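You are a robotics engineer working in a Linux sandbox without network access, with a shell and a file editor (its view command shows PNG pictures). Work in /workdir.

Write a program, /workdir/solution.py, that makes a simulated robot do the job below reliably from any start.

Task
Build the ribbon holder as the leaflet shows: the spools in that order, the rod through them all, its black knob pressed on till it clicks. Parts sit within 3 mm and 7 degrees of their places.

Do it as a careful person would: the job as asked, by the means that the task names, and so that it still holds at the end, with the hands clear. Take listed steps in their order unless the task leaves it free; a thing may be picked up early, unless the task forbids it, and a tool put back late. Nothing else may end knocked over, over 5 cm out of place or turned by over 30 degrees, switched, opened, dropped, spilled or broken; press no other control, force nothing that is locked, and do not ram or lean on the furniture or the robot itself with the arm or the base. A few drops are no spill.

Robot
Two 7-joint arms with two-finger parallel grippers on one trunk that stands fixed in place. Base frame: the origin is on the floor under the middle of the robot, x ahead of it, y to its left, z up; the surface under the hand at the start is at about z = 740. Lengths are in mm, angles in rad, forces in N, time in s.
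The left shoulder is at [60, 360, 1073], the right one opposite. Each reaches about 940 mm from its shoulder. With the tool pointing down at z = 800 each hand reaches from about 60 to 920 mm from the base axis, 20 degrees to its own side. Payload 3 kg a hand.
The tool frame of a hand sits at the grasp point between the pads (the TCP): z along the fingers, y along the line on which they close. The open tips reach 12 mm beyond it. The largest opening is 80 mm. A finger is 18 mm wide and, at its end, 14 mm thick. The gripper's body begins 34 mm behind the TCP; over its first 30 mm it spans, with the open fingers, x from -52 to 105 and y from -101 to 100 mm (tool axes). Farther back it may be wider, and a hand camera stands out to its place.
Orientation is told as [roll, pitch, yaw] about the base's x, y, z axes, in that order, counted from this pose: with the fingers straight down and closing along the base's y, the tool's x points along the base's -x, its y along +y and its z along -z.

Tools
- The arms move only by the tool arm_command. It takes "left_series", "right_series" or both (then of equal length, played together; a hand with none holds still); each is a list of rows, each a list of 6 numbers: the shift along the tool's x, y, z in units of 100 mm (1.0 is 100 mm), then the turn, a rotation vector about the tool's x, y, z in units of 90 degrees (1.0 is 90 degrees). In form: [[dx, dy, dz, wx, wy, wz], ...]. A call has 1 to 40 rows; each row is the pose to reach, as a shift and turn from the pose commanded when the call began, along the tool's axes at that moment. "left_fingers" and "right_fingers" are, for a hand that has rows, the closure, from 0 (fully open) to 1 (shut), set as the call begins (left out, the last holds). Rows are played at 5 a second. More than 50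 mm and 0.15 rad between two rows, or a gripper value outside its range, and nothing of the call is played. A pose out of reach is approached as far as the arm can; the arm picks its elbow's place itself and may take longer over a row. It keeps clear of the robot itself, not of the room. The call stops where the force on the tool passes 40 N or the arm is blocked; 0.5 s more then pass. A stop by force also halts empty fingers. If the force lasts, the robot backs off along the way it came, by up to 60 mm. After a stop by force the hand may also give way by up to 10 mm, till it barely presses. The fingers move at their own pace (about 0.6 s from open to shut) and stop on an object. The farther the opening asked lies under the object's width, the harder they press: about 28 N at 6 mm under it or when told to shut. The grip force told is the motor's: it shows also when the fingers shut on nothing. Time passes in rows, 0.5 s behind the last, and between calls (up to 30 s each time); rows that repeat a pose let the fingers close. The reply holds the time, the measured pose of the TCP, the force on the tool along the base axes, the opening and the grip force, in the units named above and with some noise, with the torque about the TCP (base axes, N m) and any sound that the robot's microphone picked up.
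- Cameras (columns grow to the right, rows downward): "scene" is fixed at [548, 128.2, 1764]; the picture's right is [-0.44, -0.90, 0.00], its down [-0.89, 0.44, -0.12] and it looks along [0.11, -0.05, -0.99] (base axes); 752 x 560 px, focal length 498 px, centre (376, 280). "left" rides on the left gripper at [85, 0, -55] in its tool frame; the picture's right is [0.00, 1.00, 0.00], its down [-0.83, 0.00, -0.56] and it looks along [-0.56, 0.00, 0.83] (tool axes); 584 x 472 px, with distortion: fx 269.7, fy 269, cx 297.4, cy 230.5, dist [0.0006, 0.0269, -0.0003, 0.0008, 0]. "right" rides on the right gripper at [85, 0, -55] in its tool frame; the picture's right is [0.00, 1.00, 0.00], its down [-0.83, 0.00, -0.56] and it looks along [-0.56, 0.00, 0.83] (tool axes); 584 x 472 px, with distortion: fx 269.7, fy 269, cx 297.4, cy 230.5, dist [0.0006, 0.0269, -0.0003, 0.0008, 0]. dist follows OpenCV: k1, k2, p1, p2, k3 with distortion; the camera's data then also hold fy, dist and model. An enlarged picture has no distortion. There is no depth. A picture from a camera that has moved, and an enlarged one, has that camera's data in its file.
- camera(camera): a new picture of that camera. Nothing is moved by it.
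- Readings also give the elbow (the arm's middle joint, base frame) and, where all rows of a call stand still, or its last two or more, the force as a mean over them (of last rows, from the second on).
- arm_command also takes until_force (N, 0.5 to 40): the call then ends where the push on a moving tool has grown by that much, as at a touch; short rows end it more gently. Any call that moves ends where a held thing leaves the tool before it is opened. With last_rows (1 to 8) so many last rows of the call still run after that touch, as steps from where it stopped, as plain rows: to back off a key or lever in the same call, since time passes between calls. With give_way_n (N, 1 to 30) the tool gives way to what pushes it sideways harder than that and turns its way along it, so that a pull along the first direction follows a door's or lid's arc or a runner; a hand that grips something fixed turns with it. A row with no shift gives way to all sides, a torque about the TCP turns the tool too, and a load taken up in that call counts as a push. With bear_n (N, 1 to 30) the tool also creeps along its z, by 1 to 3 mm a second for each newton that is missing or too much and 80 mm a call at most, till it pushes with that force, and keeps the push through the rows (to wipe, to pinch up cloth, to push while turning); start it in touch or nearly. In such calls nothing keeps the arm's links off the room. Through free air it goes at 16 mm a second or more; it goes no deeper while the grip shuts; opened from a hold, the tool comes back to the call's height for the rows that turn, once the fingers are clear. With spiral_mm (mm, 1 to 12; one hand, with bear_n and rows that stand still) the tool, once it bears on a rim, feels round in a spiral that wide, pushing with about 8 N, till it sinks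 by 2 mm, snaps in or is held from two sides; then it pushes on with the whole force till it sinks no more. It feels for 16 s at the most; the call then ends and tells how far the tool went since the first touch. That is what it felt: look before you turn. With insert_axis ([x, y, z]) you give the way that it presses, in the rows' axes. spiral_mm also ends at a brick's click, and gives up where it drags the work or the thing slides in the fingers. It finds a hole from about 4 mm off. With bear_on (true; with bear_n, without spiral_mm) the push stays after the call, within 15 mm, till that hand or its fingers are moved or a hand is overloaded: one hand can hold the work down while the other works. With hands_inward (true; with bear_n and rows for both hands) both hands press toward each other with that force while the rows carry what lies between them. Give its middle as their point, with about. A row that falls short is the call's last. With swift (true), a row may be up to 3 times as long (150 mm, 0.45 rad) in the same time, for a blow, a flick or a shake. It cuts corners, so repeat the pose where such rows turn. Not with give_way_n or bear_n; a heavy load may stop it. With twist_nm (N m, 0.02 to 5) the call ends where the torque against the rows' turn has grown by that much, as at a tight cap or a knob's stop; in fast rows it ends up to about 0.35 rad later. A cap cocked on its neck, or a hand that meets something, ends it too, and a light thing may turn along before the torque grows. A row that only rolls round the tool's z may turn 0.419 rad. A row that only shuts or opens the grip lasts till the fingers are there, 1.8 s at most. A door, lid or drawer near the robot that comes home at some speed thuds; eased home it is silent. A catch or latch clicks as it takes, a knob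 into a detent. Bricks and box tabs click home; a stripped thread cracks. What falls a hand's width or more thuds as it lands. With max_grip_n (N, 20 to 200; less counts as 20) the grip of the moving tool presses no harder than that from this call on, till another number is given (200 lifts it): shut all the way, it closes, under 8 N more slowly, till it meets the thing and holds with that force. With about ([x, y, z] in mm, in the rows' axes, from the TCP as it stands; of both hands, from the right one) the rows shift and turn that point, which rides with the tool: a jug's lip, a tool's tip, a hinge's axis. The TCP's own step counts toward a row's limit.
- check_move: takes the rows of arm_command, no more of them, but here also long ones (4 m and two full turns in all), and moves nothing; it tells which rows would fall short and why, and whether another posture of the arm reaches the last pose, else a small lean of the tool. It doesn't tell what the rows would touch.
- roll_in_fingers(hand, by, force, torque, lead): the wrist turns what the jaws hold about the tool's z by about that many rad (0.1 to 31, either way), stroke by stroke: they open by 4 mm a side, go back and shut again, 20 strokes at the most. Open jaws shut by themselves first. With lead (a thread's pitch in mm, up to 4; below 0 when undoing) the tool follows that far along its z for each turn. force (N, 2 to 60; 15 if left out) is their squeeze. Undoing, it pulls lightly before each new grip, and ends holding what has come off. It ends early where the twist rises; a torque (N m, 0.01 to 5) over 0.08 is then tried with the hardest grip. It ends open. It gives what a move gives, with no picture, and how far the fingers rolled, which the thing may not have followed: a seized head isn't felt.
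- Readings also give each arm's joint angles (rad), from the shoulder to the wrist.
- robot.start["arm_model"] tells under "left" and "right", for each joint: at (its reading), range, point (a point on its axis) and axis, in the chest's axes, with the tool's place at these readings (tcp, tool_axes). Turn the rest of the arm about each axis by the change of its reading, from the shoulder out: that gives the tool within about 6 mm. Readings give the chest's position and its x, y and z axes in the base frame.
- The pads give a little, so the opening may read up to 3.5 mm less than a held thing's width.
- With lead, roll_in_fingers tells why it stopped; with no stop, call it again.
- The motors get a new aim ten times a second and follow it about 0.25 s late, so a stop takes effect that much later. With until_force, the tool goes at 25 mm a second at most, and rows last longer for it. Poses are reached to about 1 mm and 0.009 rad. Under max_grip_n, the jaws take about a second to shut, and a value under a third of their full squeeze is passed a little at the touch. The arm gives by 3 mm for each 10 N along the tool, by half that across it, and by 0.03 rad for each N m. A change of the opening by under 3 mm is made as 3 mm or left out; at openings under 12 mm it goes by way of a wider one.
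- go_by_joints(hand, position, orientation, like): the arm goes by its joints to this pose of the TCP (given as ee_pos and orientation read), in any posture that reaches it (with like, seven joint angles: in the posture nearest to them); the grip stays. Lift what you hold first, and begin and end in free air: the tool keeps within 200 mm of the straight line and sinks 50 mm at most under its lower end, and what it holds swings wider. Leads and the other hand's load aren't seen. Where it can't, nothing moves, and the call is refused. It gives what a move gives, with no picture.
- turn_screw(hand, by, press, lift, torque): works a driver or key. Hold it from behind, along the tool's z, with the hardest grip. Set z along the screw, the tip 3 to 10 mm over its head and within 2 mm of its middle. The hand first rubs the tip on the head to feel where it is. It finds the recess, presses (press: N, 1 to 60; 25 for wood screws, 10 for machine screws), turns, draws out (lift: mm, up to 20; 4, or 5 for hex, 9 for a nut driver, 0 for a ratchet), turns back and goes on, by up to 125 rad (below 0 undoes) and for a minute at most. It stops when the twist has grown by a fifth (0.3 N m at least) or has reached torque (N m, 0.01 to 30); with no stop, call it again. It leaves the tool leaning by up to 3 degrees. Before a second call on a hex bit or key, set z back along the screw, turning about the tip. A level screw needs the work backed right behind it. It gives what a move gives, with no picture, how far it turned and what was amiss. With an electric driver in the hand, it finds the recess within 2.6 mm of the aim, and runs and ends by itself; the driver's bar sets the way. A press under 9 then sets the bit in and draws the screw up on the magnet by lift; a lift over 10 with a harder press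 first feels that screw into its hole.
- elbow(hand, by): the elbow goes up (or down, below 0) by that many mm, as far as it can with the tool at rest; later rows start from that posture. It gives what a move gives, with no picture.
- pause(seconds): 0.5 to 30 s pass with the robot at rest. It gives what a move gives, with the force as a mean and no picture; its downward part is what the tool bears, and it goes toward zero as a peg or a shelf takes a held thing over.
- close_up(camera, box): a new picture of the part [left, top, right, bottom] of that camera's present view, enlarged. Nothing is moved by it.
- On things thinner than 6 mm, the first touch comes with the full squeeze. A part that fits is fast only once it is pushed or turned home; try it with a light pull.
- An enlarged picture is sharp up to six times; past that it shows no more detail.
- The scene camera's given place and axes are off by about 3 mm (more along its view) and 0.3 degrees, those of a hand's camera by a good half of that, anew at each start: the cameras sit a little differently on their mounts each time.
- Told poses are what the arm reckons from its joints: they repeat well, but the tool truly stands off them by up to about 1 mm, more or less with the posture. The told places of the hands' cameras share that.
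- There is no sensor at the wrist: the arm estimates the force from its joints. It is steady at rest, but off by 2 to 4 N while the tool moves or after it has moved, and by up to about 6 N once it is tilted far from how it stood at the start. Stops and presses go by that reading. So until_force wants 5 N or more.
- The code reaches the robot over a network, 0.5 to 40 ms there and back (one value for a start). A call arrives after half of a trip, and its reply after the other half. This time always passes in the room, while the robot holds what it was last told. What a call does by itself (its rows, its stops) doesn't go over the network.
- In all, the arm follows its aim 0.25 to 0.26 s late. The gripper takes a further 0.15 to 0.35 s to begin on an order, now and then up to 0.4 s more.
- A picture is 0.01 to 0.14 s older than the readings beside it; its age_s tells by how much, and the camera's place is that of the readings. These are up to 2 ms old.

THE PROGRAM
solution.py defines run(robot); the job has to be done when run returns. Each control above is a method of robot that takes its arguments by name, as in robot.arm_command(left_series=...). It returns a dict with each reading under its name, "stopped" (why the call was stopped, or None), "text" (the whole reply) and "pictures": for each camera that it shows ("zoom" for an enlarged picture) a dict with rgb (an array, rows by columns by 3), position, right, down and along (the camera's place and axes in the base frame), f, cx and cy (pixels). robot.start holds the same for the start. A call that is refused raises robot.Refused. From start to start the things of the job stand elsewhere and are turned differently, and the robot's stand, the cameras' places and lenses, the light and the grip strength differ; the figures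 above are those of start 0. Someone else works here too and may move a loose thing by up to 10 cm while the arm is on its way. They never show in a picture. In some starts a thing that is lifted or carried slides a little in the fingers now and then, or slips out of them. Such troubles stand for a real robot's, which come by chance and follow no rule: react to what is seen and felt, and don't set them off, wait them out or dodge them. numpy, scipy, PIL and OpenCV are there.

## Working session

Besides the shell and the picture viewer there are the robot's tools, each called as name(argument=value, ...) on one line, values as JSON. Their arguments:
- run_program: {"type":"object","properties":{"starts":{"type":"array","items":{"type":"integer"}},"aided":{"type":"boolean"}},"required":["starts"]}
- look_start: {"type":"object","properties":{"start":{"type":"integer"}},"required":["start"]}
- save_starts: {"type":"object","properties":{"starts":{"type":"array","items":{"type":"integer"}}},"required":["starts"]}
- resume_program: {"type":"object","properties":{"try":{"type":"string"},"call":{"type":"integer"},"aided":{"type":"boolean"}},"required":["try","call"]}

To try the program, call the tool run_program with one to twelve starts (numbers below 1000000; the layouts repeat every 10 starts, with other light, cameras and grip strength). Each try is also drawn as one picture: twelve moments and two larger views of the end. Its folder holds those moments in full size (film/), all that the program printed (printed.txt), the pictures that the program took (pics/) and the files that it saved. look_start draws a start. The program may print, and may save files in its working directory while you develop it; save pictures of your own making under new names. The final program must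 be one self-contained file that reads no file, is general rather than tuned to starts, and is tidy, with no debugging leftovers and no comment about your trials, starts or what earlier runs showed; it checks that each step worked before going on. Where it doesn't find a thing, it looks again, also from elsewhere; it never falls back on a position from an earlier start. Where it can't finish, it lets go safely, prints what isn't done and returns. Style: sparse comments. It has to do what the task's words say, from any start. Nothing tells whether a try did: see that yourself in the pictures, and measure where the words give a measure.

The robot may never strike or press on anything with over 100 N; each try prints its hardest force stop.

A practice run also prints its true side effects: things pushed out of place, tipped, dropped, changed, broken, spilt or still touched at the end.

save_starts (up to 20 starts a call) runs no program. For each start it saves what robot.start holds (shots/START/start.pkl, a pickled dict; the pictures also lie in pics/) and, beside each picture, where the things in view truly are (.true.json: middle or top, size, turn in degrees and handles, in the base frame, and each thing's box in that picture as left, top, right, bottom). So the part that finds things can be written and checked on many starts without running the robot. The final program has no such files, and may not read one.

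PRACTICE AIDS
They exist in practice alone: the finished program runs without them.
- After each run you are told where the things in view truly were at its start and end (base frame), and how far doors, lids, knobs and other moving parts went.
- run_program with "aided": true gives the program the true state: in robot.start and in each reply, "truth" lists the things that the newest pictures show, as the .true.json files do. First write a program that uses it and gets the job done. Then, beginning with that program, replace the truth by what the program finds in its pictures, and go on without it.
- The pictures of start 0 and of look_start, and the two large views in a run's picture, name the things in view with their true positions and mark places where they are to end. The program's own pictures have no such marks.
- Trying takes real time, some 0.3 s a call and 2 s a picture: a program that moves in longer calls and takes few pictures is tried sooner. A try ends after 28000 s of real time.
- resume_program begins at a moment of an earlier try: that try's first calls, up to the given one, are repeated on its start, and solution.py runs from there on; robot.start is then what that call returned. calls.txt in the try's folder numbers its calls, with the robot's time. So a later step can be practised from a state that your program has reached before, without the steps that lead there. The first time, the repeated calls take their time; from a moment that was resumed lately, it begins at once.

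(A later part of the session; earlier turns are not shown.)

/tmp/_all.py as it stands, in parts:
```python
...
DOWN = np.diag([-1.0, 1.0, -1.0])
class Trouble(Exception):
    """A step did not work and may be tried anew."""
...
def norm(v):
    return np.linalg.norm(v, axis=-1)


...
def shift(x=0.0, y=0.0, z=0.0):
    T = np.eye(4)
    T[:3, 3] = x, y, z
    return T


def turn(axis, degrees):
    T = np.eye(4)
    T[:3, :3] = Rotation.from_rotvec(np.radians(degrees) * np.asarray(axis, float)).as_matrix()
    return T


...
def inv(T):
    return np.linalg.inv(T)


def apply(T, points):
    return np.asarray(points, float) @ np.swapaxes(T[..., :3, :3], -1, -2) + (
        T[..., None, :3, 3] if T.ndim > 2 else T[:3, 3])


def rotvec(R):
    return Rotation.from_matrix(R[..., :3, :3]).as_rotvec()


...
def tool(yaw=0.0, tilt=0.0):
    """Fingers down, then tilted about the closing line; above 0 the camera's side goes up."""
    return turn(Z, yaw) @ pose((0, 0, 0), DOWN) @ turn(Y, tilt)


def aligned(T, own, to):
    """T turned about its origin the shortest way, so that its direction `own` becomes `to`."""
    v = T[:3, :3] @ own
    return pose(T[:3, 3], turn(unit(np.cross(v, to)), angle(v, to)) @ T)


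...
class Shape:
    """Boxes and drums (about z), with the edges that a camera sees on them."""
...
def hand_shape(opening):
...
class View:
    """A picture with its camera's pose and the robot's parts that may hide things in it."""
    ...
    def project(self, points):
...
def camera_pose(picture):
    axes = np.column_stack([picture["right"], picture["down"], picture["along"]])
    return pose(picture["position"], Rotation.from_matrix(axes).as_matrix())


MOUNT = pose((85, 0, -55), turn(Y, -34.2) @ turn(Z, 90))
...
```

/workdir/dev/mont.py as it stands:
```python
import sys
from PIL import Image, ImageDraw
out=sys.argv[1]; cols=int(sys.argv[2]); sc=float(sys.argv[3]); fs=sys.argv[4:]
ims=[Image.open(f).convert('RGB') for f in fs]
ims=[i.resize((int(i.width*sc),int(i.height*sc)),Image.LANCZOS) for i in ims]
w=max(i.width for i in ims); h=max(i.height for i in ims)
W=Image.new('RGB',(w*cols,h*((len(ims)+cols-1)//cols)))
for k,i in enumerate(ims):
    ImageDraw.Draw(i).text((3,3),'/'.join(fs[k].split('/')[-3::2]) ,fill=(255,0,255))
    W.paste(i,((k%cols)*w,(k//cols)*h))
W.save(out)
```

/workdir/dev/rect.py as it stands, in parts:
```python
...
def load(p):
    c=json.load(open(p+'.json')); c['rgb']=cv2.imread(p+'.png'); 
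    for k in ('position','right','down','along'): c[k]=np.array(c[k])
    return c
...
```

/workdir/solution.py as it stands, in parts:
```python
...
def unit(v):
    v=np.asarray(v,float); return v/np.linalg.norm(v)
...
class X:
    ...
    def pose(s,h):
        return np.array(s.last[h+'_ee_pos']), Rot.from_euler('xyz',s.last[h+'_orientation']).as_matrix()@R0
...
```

View /tmp/a.png

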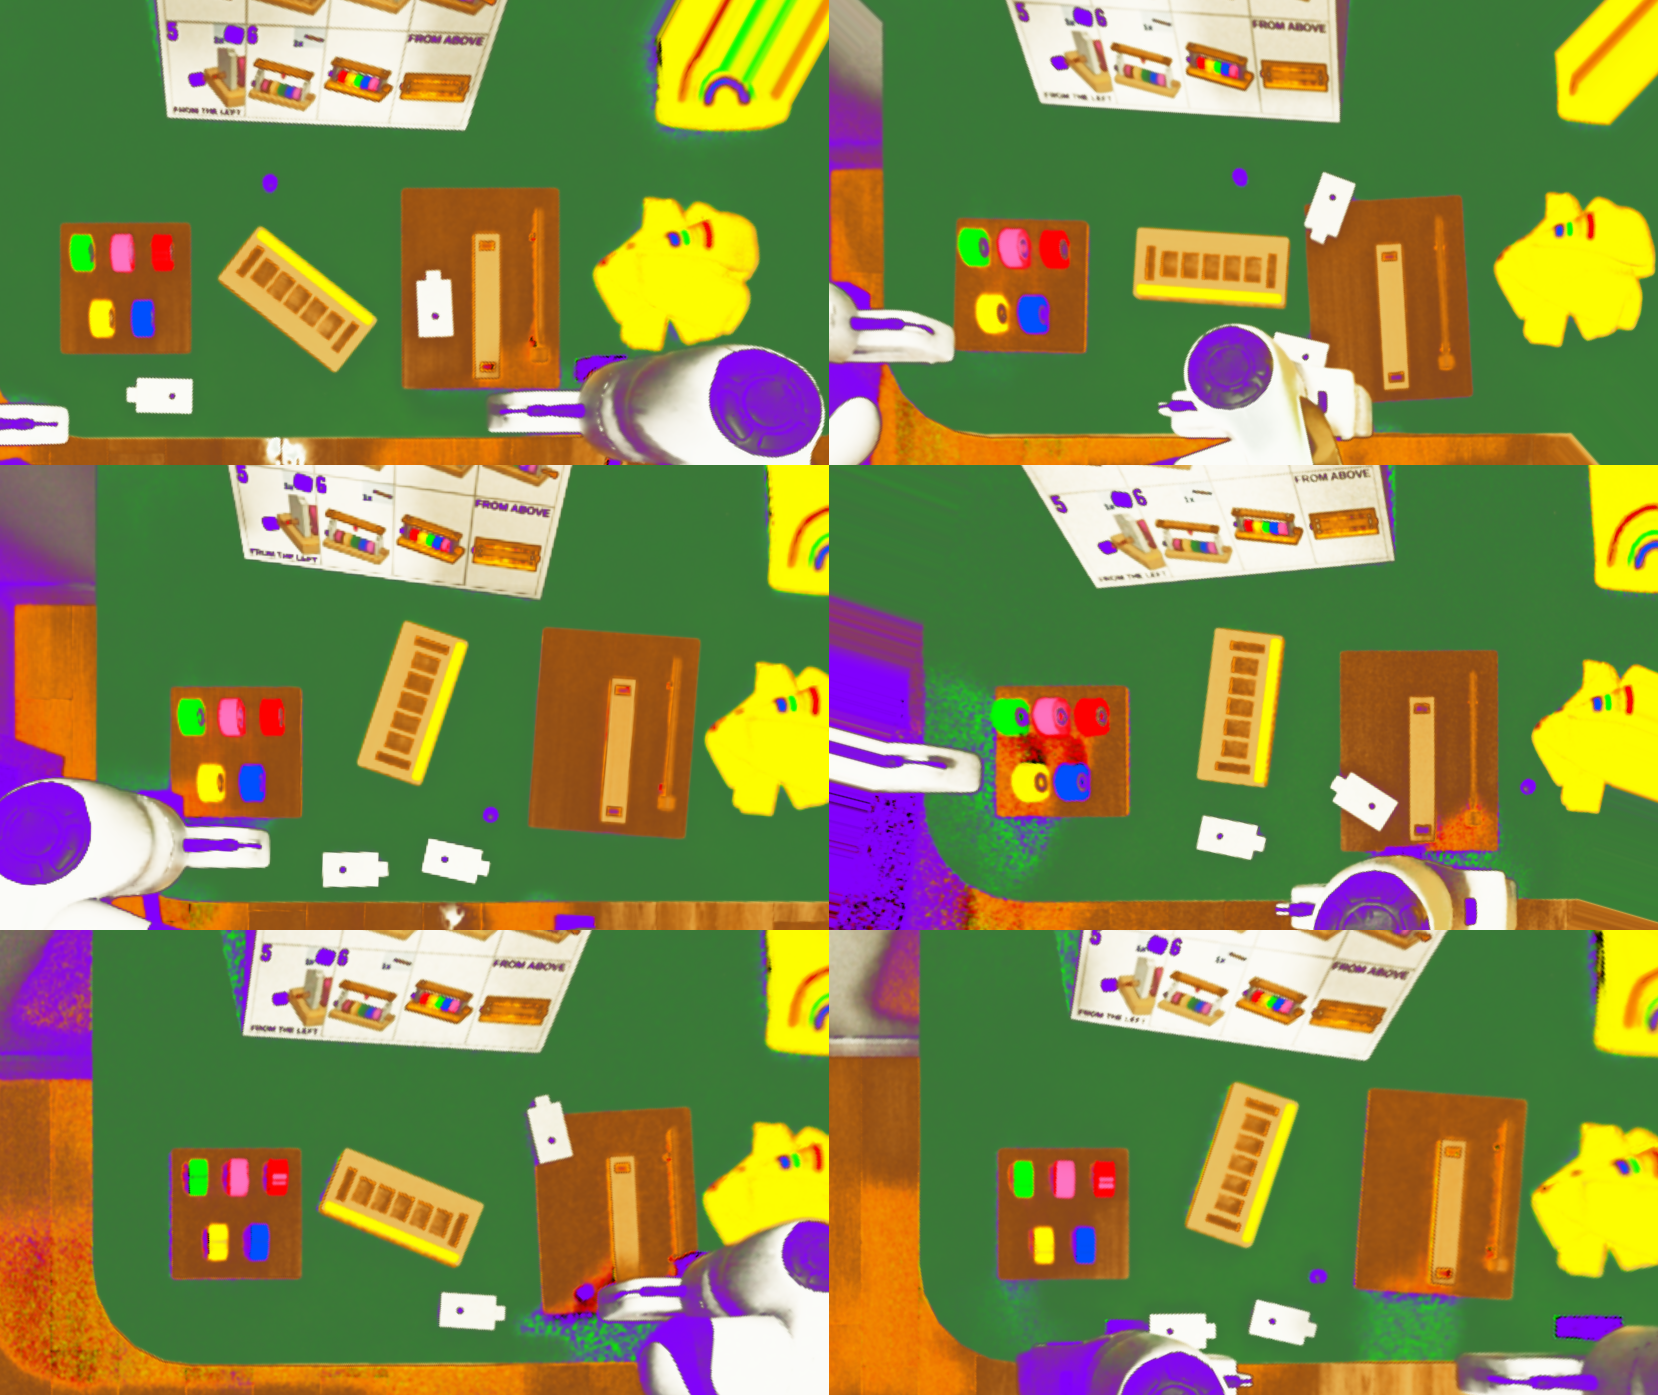

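```bash
cd /workdir/dev/src
cat > 30_arm.py <<'E'


# ---------------------------------------------------------------- the robot

UPPER_ARM, FOREARM, ELBOW_SET, WRIST_SET, HAND = 316.0, 384.0, 82.5, 88.0, 207.0


def spin(axis, radians):
    return Rotation.from_rotvec(np.multiply.outer(radians, axis)).as_matrix()


def between(a, b, t):
    return pose(a[:3, 3] + t * (b[:3, 3] - a[:3, 3]), turn(rotvec(b @ inv(a)), np.degrees(t)) @ a)


def gap(a, b):
    """Distance and angle between two poses."""
    return norm(a[:3, 3] - b[:3, 3]), np.degrees(norm(rotvec(a @ inv(b))))


class Arm:
    def __init__(self, rig, side):
        self.rig, self.side = rig, side
        self.outward = 1 if side == "left" else -1
        model = rig.reply["arm_model"][side]
        self.signs = np.where(np.arange(7) % 2, 1, -self.outward)
        self.limits = np.sort(np.array(model["range"]) * self.signs[:, None], 1)
        self.shoulder = np.array(rig.reply["chest position"]) + model["point"][0]
        self.home = shift(300, 400 * self.outward, 1000) @ tool()
        self.mount, self.white = MOUNT, None
        self.load = None

    def read(self, name):
        return np.array(self.rig.reply[f"{self.side}_{name}"], float)

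    @property
    def T(self):
        return pose(self.read("ee_pos"), Rotation.from_euler("xyz", self.read("orientation")).as_matrix() @ DOWN)

    @property
    def joints(self):
        return self.read("joint angles") * self.signs

    @property
    def opening(self):
        return float(self.read("gripper_width"))

    def blockers(self):
        """The hand and the links, as far as they hide things from cameras."""
        T, q = self.T, self.joints[6]
        wrist = apply(T, (WRIST_SET * np.cos(q), -WRIST_SET * np.sin(q), -HAND))
        out = [(hand_shape(self.opening), T)]
        for a, b in ((self.shoulder, self.read("elbow")), (self.read("elbow"), wrist)):
            link = Shape()
            link.drums.append((75, -60, norm(b - a) + 50))
            out.append((link, aligned(shift(*a), Z, b - a)))
        return out

    def postures(self, poses):
        """For each tool pose: the most comfortable joint angles and their cost (inf: out of reach)."""
        lo, hi = self.limits.T.copy()
        lo[5] = 0.0
        q7 = np.arange(lo[6] + 0.12, hi[6] - 0.1, 0.035)
        x, y, z, p = (poses[:, :3, k] for k in range(4))
        x6 = x[:, None] * np.cos(q7)[:, None] - y[:, None] * np.sin(q7)[:, None]
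        y6 = np.cross(z[:, None], x6)
        d = (p - HAND * z - self.shoulder)[:, None] + WRIST_SET * x6
        a, b = np.hypot(UPPER_ARM, ELBOW_SET), np.hypot(FOREARM, ELBOW_SET)
        q4 = np.arctan(ELBOW_SET / UPPER_ARM) + np.arctan(ELBOW_SET / FOREARM) + np.arccos(
            np.clip((norm(d) ** 2 - a * a - b * b) / (2 * a * b), -1, 1))
        ex = ELBOW_SET * (np.cos(q4) - 1) - UPPER_ARM * np.sin(q4)
        sin5 = -np.sum(d * y6, -1) / ex
        i, j = np.nonzero((norm(d) < a + b - 4) & (np.abs(sin5) < 1))
        cost, joints = np.full(len(poses), np.inf), np.zeros((len(poses), 7))
        if not len(i):
            return cost, joints
        q5 = np.arcsin(sin5[i, j])
        q5, i, j = np.r_[q5, np.sign(q5) * np.pi - q5], np.r_[i, i], np.r_[j, j]
        d, x6, y6, z, q4, ex = d[i, j], x6[i, j], y6[i, j], z[i], q4[i, j], ex[i, j]
        ez = ELBOW_SET * np.sin(q4) + UPPER_ARM * np.cos(q4) + FOREARM
        q6 = (np.arctan2(ex * np.cos(q5), ez) - np.arctan2(np.sum(d * x6, -1), np.sum(d * z, -1))) % (2 * np.pi)
        R = np.stack([x6, y6, z], -1) @ spin(Y, -q6) @ spin(Z, -q5) @ spin(Y, -q4)
        way = np.sign(-R[:, 2, 0] + 1e-9)
        q = np.stack([np.arctan2(way * R[:, 1, 2], way * R[:, 0, 2]), way * np.arccos(np.clip(R[:, 2, 2], -1, 1)),
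                      np.arctan2(way * R[:, 2, 1], -way * R[:, 2, 0]), q4, q5, q6, q7[j]], -1)
        level = unit(np.cross(Z, d))
        swing = -self.outward * np.degrees(np.arctan2(np.sum(R[:, :, 1] * np.cross(unit(d), level), -1),
                                                      np.sum(R[:, :, 1] * level, -1)))
        room = np.minimum(q - lo, hi - q)
        each = (np.sum((np.maximum(0.5 - room, 0) / 0.25) ** 2, -1) + ((swing - 5) / 35) ** 2
                + (np.maximum(norm(d) - 680, 0) / 22) ** 2 + (q5 / 2.5) ** 2)
        each[(room.min(-1) < 0.1) | (swing < -50) | (swing > 65)] = np.inf
        order = np.argsort(-each)
        cost[i[order]], joints[i[order]] = each[order], q[order]
        return cost, joints

    def rows(self, path):
        local = inv(self.T) @ np.array(path)
        return np.hstack([local[:, :3, 3] / 100, rotvec(local) / (np.pi / 2)]).tolist()

    def reaches(self, path):
        reply = self.rig.robot.check_move(**{f"{self.side}_series": self.rows(path)})
        return not any("fall short" in key for key in reply)

    def command(self, path, opening=None, **options):
        options[f"{self.side}_series"] = self.rows(path)
        if opening is not None:
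            options[f"{self.side}_fingers"] = float(np.clip(1 - opening / 80, 0, 1))
        return self.rig.call("arm_command", **options)

    def steps(self, waypoints, pace):
        path, last = [], self.T
        for T in waypoints:
            distance, turned = gap(last, T)
            n = int(max(1, np.ceil(distance / pace), np.ceil(turned / 7.5)))
            path += [between(last, T, (k + 1) / n) for k in range(n)]
            last = T
        return path

    def move(self, *waypoints, opening=None, pace=35.0):
        """Through free air; any stop or shortfall is trouble."""
        path = self.steps(waypoints, pace)
        while path:
            count = len(path) if len(path) <= 40 else 30
            turned = np.cumsum([gap(a, b)[1] for a, b in zip([self.T] + path, path[:count])])
            count = int(np.sum(turned < 165))
            reply = self.command(path[:count], opening)
            if reply["stopped"] or gap(self.T, path[count - 1])[0] > 8:
                raise Trouble(f"the {self.side} arm stopped on its way: {reply['stopped']}")
            path, opening = path[count:], None

    def settle(self, T):
        """Moves to T, and takes out what the arm leaves over."""
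        for _ in range(3):
            distance, turned = gap(self.T, T)
            if distance < 0.3 and turned < 0.15:
                break
            self.move(T, pace=20)

    def feel(self, T, force=8.0, pace=5.0):
        """Goes straight toward T until it meets something."""
        path = self.steps([T], max(pace, gap(self.T, T)[0] / 39))
        return self.command(path, until_force=force)

    def grip(self, opening):
        self.command([self.T], opening)

    def swing(self, T, joints):
        angles = Rotation.from_matrix(T[:3, :3] @ DOWN).as_euler("xyz")
        try:
            reply = self.rig.call("go_by_joints", hand=self.side, position=T[:3, 3].tolist(),
                                  orientation=angles.tolist(), like=(joints * self.signs).tolist())
        except self.rig.robot.Refused as why:
            raise Trouble(f"the {self.side} arm cannot change its posture: {why}")
        if reply["stopped"]:
            raise Trouble(f"the {self.side} arm stopped on its way: {reply['stopped']}")


class Rig:
    """The two arms and the three cameras."""

    def __init__(self, robot):
        self.robot, self.reply = robot, dict(robot.start)
        self.left, self.right = self.arms = [Arm(self, "left"), Arm(self, "right")]
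        self.lenses = dict(robot.start["pictures"])
        self.scene_T, self.scene_white = camera_pose(self.lenses["scene"]), None

    def call(self, name, **arguments):
        reply = getattr(self.robot, name)(**arguments)
        self.reply.update(reply)
        return reply

    def other(self, arm):
        return self.left if arm is self.right else self.right

    def view(self, arm=None, points=None):
        """A picture from an arm's camera, or the scene's; enlarged on `points` if given."""
        camera = arm.side if arm else "scene"
        T, white = (arm.T @ arm.mount, arm.white) if arm else (self.scene_T, self.scene_white)
        blockers = self.left.blockers() + self.right.blockers()
        if points is None:
            return View(self.call("camera", camera=camera)["pictures"][camera], T, white, blockers)
        size = np.array(self.lenses[camera]["rgb"].shape[1::-1])
        uv = np.clip(View(self.lenses[camera], T, white).project(points), 0, size)
        half = size / 2 * np.clip(np.max(np.ptp(uv, axis=0) / size), 1 / 6, 1)
        middle = np.clip((uv.min(0) + uv.max(0)) / 2, half, size - half)
        box = np.round(np.r_[middle - half, middle + half]).astype(int).tolist()
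        return View(self.call("close_up", camera=camera, box=box)["pictures"]["zoom"], T, white, blockers)
E
cat > /tmp/t.py <<'E'
exec(open('/workdir/dev/dbg.py').read())
class R: pass
for s in (0,5):
    r=R(); r.start=pickle.load(open(f'/workdir/shots/{s}/start.pkl','rb')); rig=Rig(r)
    for a in rig.arms:
        c,q=a.postures(a.T[None]); print(c,q[0]*a.signs,a.read('joint angles'))
a=rig.left
for name,arm,T in (('knob',a,shift(660,0,778)@tool(90,58)),('knob',a,shift(660,160,778)@tool(90,58)),('knob',a,shift(660,100,778)@tool(80,58)),('sp5',a,shift(650,-150,782)@tool(90,12)),('sp5',a,shift(700,0,782)@tool(90,12)),('sp3',a,shift(650,-100,782)@tool(-90,12)),
  ('rod',rig.right,shift(650,-420,781)@tool(90,-25)),('rod',rig.right,shift(650,-50,781)@tool(90,-25)),('rodpick',rig.right,shift(650,-450,767)@tool(0,-25)),('far',rig.right,shift(930,-260,754)@tool(7,-30)),('far',rig.right,shift(930,-260,754)@tool(187,42)),('home',a,a.home)):
    c,q=arm.postures(T[None]); print(name,T[:3,3],c,q[0]*arm.signs)
t=time.time(); a.postures(np.array([shift(700,0,782)@tool(y,12) for y in np.linspace(0,360,1000)])); print(time.time()-t)
E
python3 /tmp/t.py
cat > ../build.sh <<'E'
#!/bin/bash
# build.sh [final | extra.py]
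cd /workdir
if [ "$1" = final ]; then cat dev/src/*.py > solution.py; else cat dev/src/*.py dev/hooks.py $1 > solution.py; fi
python3 -m py_compile solution.py && wc -l solution.py
E
chmod +x ../build.sh; echo > ../hooks.py; cat > /tmp/x.py <<'E'
def run(robot):
    import pickle
    rig=Rig(robot)
    for a in rig.arms:
        print(a.reaches([a.home]), robot.check_move(**{a.side+'_series':a.rows([a.home])})['text'])
        a.move(a.home,pace=45)
    v=rig.view()
    vs=[v]
    for y in (-430,-130,170):
        vs.append(rig.view(None,np.array([[540,y-190,740],[1000,y+190,740],[540,y+190,740],[1000,y-190,740.]])))
    print(rig.left.joints,rig.right.joints)
    pickle.dump(rig.reply,open('reply.pkl','wb'))
E
../build.sh /tmp/x.py
```

```text
[0.] [ 0.66 -0.09 -0.75  2.32 -0.08  0.89 -0.04] [-0.09 -0.07 -0.01  2.32  0.    0.89 -0.1 ]
[0.] [-1.22  0.09  1.55  2.19 -0.12  0.95  0.39] [ 0.23  0.    0.08  2.19 -0.    0.95  0.31]
[0.03] [-0.38 -0.31 -0.31  2.58 -0.12  0.86 -0.6 ] [-0.7  -0.29  0.01  2.58  0.01  0.86 -0.7 ]
[0.] [-1.14  0.09  1.36  2.01 -0.1   1.11  0.25] [ 0.1   0.02  0.09  2.01 -0.    1.11  0.18]
knob [660.   0. 778.] [0.35] [0.13 0.91 0.32 1.66 1.31 0.73 0.77]
knob [660. 160. 778.] [0.25] [-0.07  0.81  0.21  1.81  1.22  0.93  0.66]
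knob [660. 100. 778.] [0.21] [0.01 0.88 0.23 1.68 1.09 0.99 0.73]
sp5 [ 650. -150.  782.] [2.33] [ 0.99  1.14 -0.46  1.16  0.76  0.88  1.89]
sp5 [700.   0. 782.] [0.5] [ 0.71  0.95 -0.29  1.43  0.62  0.76  1.68]
sp3 [ 650. -100.  782.] [0.35] [ 0.68  1.13  0.04  1.01 -0.22  1.15 -0.77]
rod [ 650. -420.  781.] [0.04] [-0.39  0.66  0.22  1.94  0.46  0.69 -2.16]
rod [650. -50. 781.] [0.07] [ 0.27  0.76  0.19  1.82  0.62  0.48 -1.71]
rodpick [ 650. -450.  767.] [1.61] [ 0.62  0.83 -0.68  2.05  1.77  0.39 -1.46]
far [ 930. -260.  754.] [inf] [0. 0. 0. 0. 0. 0. 0.]
far [ 930. -260.  754.] [4.43] [ 0.09  1.44  0.04  0.82 -0.08  0.14 -3.11]
home [ 300.  400. 1000.] [inf] [-0.69 -0.33  0.43  2.59 -2.97  5.42 -3.54]
0.12041831016540527
624 solution.py
```

run_program(starts=[8,12,4,7])

```text
start 8: the program ran to its end; ended at 6 s after 10 calls; force stops 0; side effects: none; picture: runs/006_start8/film.png
truly, at the start (base frame, mm): ribbon holder base middle [809.0, -99.0, 751.0], turned -7.0 degrees; satin ribbon spool middle [795.0, 98.0, 771.0], turned 38.0 degrees; satin ribbon spool middle [705.0, 181.0, 771.0], turned 38.0 degrees; satin ribbon spool middle [795.0, 208.0, 771.0], turned 38.0 degrees; satin ribbon spool middle [705.0, 125.0, 771.0], turned 38.0 degrees; satin ribbon spool middle [795.0, 153.0, 771.0], turned 38.0 degrees; end panel middle [682.0, -265.0, 754.0], turned 57.0 degrees; end panel middle [628.0, -84.0, 746.0], turned -101.0 degrees; spool rod middle [751.0, -420.0, 764.0], turned -90.0 degrees; top rail middle [723.0, -350.0, 754.0], turned 0.0 degrees; rod knob middle [698.0, -497.0, 750.0], turned -16.0 degrees; reel board middle [750.0, 153.0, 747.0], turned -90.0 degrees; holder parts board middle [750.0, -345.0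, 752.0], turned -90.0 degrees; yellow t-shirt middle [772.0, -623.0, 762.0], its own corners (two of the hem, then the upper outer ends) [[721.0, -630.0, 745.0], [740.0, -621.0, 742.0], [810.0, -680.0, 741.0], [688.0, -545.0, 741.0]], the middle of its top edge [820.0, -579.0, 742.0], 22% lying open
truly, at the end (base frame, mm): ribbon holder base middle [809.0, -99.0, 751.0], turned -7.0 degrees; satin ribbon spool middle [795.0, 98.0, 771.0], turned 38.0 degrees; satin ribbon spool middle [705.0, 181.0, 771.0], turned 38.0 degrees; satin ribbon spool middle [795.0, 208.0, 771.0], turned 38.0 degrees; satin ribbon spool middle [705.0, 125.0, 771.0], turned 38.0 degrees; satin ribbon spool middle [795.0, 153.0, 771.0], turned 38.0 degrees; end panel middle [682.0, -265.0, 754.0], turned 57.0 degrees; end panel middle [628.0, -84.0, 746.0], turned -101.0 degrees; spool rod middle [751.0, -420.0, 764.0], turned -90.0 degrees; top rail middle [723.0, -350.0, 754.0], turned 0.0 degrees; rod knob middle [698.0, -497.0, 750.0], turned -16.0 degrees
True every row is in reach
True every row is in reach
[-0.358 -1.141  0.592  3.028  0.564  1.237 -0.291] [ 0.339 -1.136 -0.581  3.032 -0.553  1.227  0.276]

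start 12: the program ran to its end; ended at 5 s after 10 calls; force stops 0; side effects: none; picture: runs/006_start12/film.png
truly, at the start (base frame, mm): ribbon holder base middle [756.0, -77.0, 751.0], turned -113.0 degrees; satin ribbon spool middle [795.0, 98.0, 771.0], turned 38.0 degrees; satin ribbon spool middle [705.0, 181.0, 771.0], turned 38.0 degrees; satin ribbon spool middle [795.0, 208.0, 771.0], turned 38.0 degrees; satin ribbon spool middle [705.0, 125.0, 771.0], turned 38.0 degrees; satin ribbon spool middle [795.0, 153.0, 771.0], turned 38.0 degrees; end panel middle [866.0, -282.0, 754.0], turned 13.0 degrees; end panel middle [612.0, -178.0, 746.0], turned -94.0 degrees; spool rod middle [757.0, -457.0, 764.0], turned -87.0 degrees; top rail middle [726.0, -388.0, 754.0], turned 3.0 degrees; rod knob middle [636.0, -331.0, 758.0], turned -115.0 degrees; holder parts board middle [753.0, -382.0, 752.0], turned -87.0 degrees; yellow t-shirt middle [772.0, -623.0, 762.0], its own corners (two of the hem, then the upper outer ends) [[721.0, -630.0, 745.0], [740.0, -621.0, 742.0], [810.0, -680.0, 741.0], [688.0, -545.0, 741.0]], the middle of its top edge [820.0, -579.0, 742.0], 22% lying open
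truly, at the end (base frame, mm): ribbon holder base middle [756.0, -77.0, 751.0], turned -113.0 degrees; satin ribbon spool middle [795.0, 98.0, 771.0], turned 38.0 degrees; satin ribbon spool middle [705.0, 181.0, 771.0], turned 38.0 degrees; satin ribbon spool middle [795.0, 208.0, 771.0], turned 38.0 degrees; satin ribbon spool middle [705.0, 125.0, 771.0], turned 38.0 degrees; satin ribbon spool middle [795.0, 153.0, 771.0], turned 38.0 degrees; end panel middle [866.0, -282.0, 754.0], turned 13.0 degrees; end panel middle [612.0, -178.0, 746.0], turned -94.0 degrees; spool rod middle [757.0, -457.0, 764.0], turned -87.0 degrees; top rail middle [726.0, -388.0, 754.0], turned 3.0 degrees; rod knob middle [636.0, -331.0, 758.0], turned -115.0 degrees
True every row is in reach
True every row is in reach
[ 0.679 -1.136 -0.576  3.03  -0.553  1.234  0.616] [ 0.36  -1.152 -0.599  3.03  -0.572  1.244  0.295]

start 4: the program ran to its end; ended at 6 s after 10 calls; force stops 0; side effects: none; picture: runs/006_start4/film.png
truly, at the start (base frame, mm): ribbon holder base middle [769.0, -60.0, 751.0], turned -94.0 degrees; satin ribbon spool middle [790.0, 151.0, 771.0], turned 37.0 degrees; satin ribbon spool middle [702.0, 236.0, 771.0], turned 36.0 degrees; satin ribbon spool middle [793.0, 260.0, 771.0], turned 36.0 degrees; satin ribbon spool middle [700.0, 180.0, 771.0], turned 37.0 degrees; satin ribbon spool middle [791.0, 206.0, 771.0], turned 36.0 degrees; end panel middle [649.0, -174.0, 751.0], turned 75.0 degrees; end panel middle [849.0, -222.0, 754.0], turned 160.0 degrees; spool rod middle [732.0, -380.0, 764.0], turned -87.0 degrees; top rail middle [700.0, -311.0, 754.0], turned 3.0 degrees; rod knob middle [897.0, -98.0, 750.0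], turned 33.0 degrees; reel board middle [746.0, 207.0, 747.0], turned -91.0 degrees; holder parts board middle [727.0, -305.0, 752.0], turned -87.0 degrees
truly, at the end (base frame, mm): ribbon holder base middle [769.0, -60.0, 751.0], turned -94.0 degrees; satin ribbon spool middle [790.0, 151.0, 771.0], turned 37.0 degrees; satin ribbon spool middle [702.0, 236.0, 771.0], turned 36.0 degrees; satin ribbon spool middle [793.0, 260.0, 771.0], turned 36.0 degrees; satin ribbon spool middle [700.0, 180.0, 771.0], turned 37.0 degrees; satin ribbon spool middle [791.0, 206.0, 771.0], turned 36.0 degrees; end panel middle [649.0, -174.0, 751.0], turned 75.0 degrees; end panel middle [849.0, -222.0, 754.0], turned 160.0 degrees; spool rod middle [732.0, -380.0, 764.0], turned -87.0 degrees; top rail middle [700.0, -311.0, 754.0], turned 3.0 degrees; rod knob middle [897.0, -98.0, 750.0], turned 33.0 degrees
True every row is in reach
True every row is in reach
[-0.363 -1.147  0.595  3.028  0.571  1.243 -0.297] [ 0.342 -1.134 -0.565  3.032 -0.543  1.229  0.279]

start 7: the program ran to its end; ended at 6 s after 10 calls; force stops 0; side effects: none; picture: runs/006_start7/film.png
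truly, at the start (base frame, mm): ribbon holder base middle [745.0, -49.0, 751.0], turned -138.0 degrees; satin ribbon spool middle [795.0, 148.0, 771.0], turned 38.0 degrees; satin ribbon spool middle [705.0, 231.0, 771.0], turned 38.0 degrees; satin ribbon spool middle [795.0, 258.0, 771.0], turned 38.0 degrees; satin ribbon spool middle [705.0, 175.0, 771.0], turned 38.0 degrees; satin ribbon spool middle [795.0, 203.0, 771.0], turned 38.0 degrees; end panel middle [674.0, -223.0, 754.0], turned -5.0 degrees; end panel middle [888.0, -298.0, 752.0], turned -73.0 degrees; spool rod middle [726.0, -373.0, 764.0], turned -95.0 degrees; top rail middle [683.0, -286.0, 754.0], turned -2.0 degrees; rod knob middle [812.0, -309.0, 758.0], turned 63.0 degrees; holder parts board middle [732.0, -298.0, 752.0], turned -95.0 degrees; reel board middle [750.0, 203.0, 747.0], turned -90.0 degrees
truly, at the end (base frame, mm): ribbon holder base middle [745.0, -49.0, 751.0], turned -138.0 degrees; satin ribbon spool middle [795.0, 148.0, 771.0], turned 38.0 degrees; satin ribbon spool middle [705.0, 231.0, 771.0], turned 38.0 degrees; satin ribbon spool middle [795.0, 258.0, 771.0], turned 38.0 degrees; satin ribbon spool middle [705.0, 175.0, 771.0], turned 38.0 degrees; satin ribbon spool middle [795.0, 203.0, 771.0], turned 38.0 degrees; end panel middle [674.0, -223.0, 754.0], turned -5.0 degrees; end panel middle [888.0, -298.0, 752.0], turned -73.0 degrees; spool rod middle [726.0, -373.0, 764.0], turned -95.0 degrees; top rail middle [683.0, -286.0, 754.0], turned -2.0 degrees; rod knob middle [812.0, -309.0, 758.0], turned 63.0 degrees
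True every row is in reach
True every row is in reach
[-0.346 -1.136  0.581  3.03   0.552  1.229 -0.278] [ 0.4   -1.169 -0.632  3.023 -0.604  1.262  0.328]
```

```bash
cd /workdir; ls runs runs/006*; python3 dev/mont.py /tmp/a.png 2 .8 runs/00[6-9]*/pics/00[1-9]_scene.png
```

```text
runs:
002_start0
003_start0
004_start0
005_start0
006_start12
006_start4
006_start7
006_start8

runs/006_start12:
calls.txt
film
film.png
pics
printed.txt
reply.pkl
solution.py

runs/006_start4:
calls.txt
film
film.png
pics
printed.txt
reply.pkl
solution.py

runs/006_start7:
calls.txt
film
film.png
pics
printed.txt
reply.pkl
solution.py

runs/006_start8:
calls.txt
film
film.png
pics
printed.txt
reply.pkl
solution.py
```

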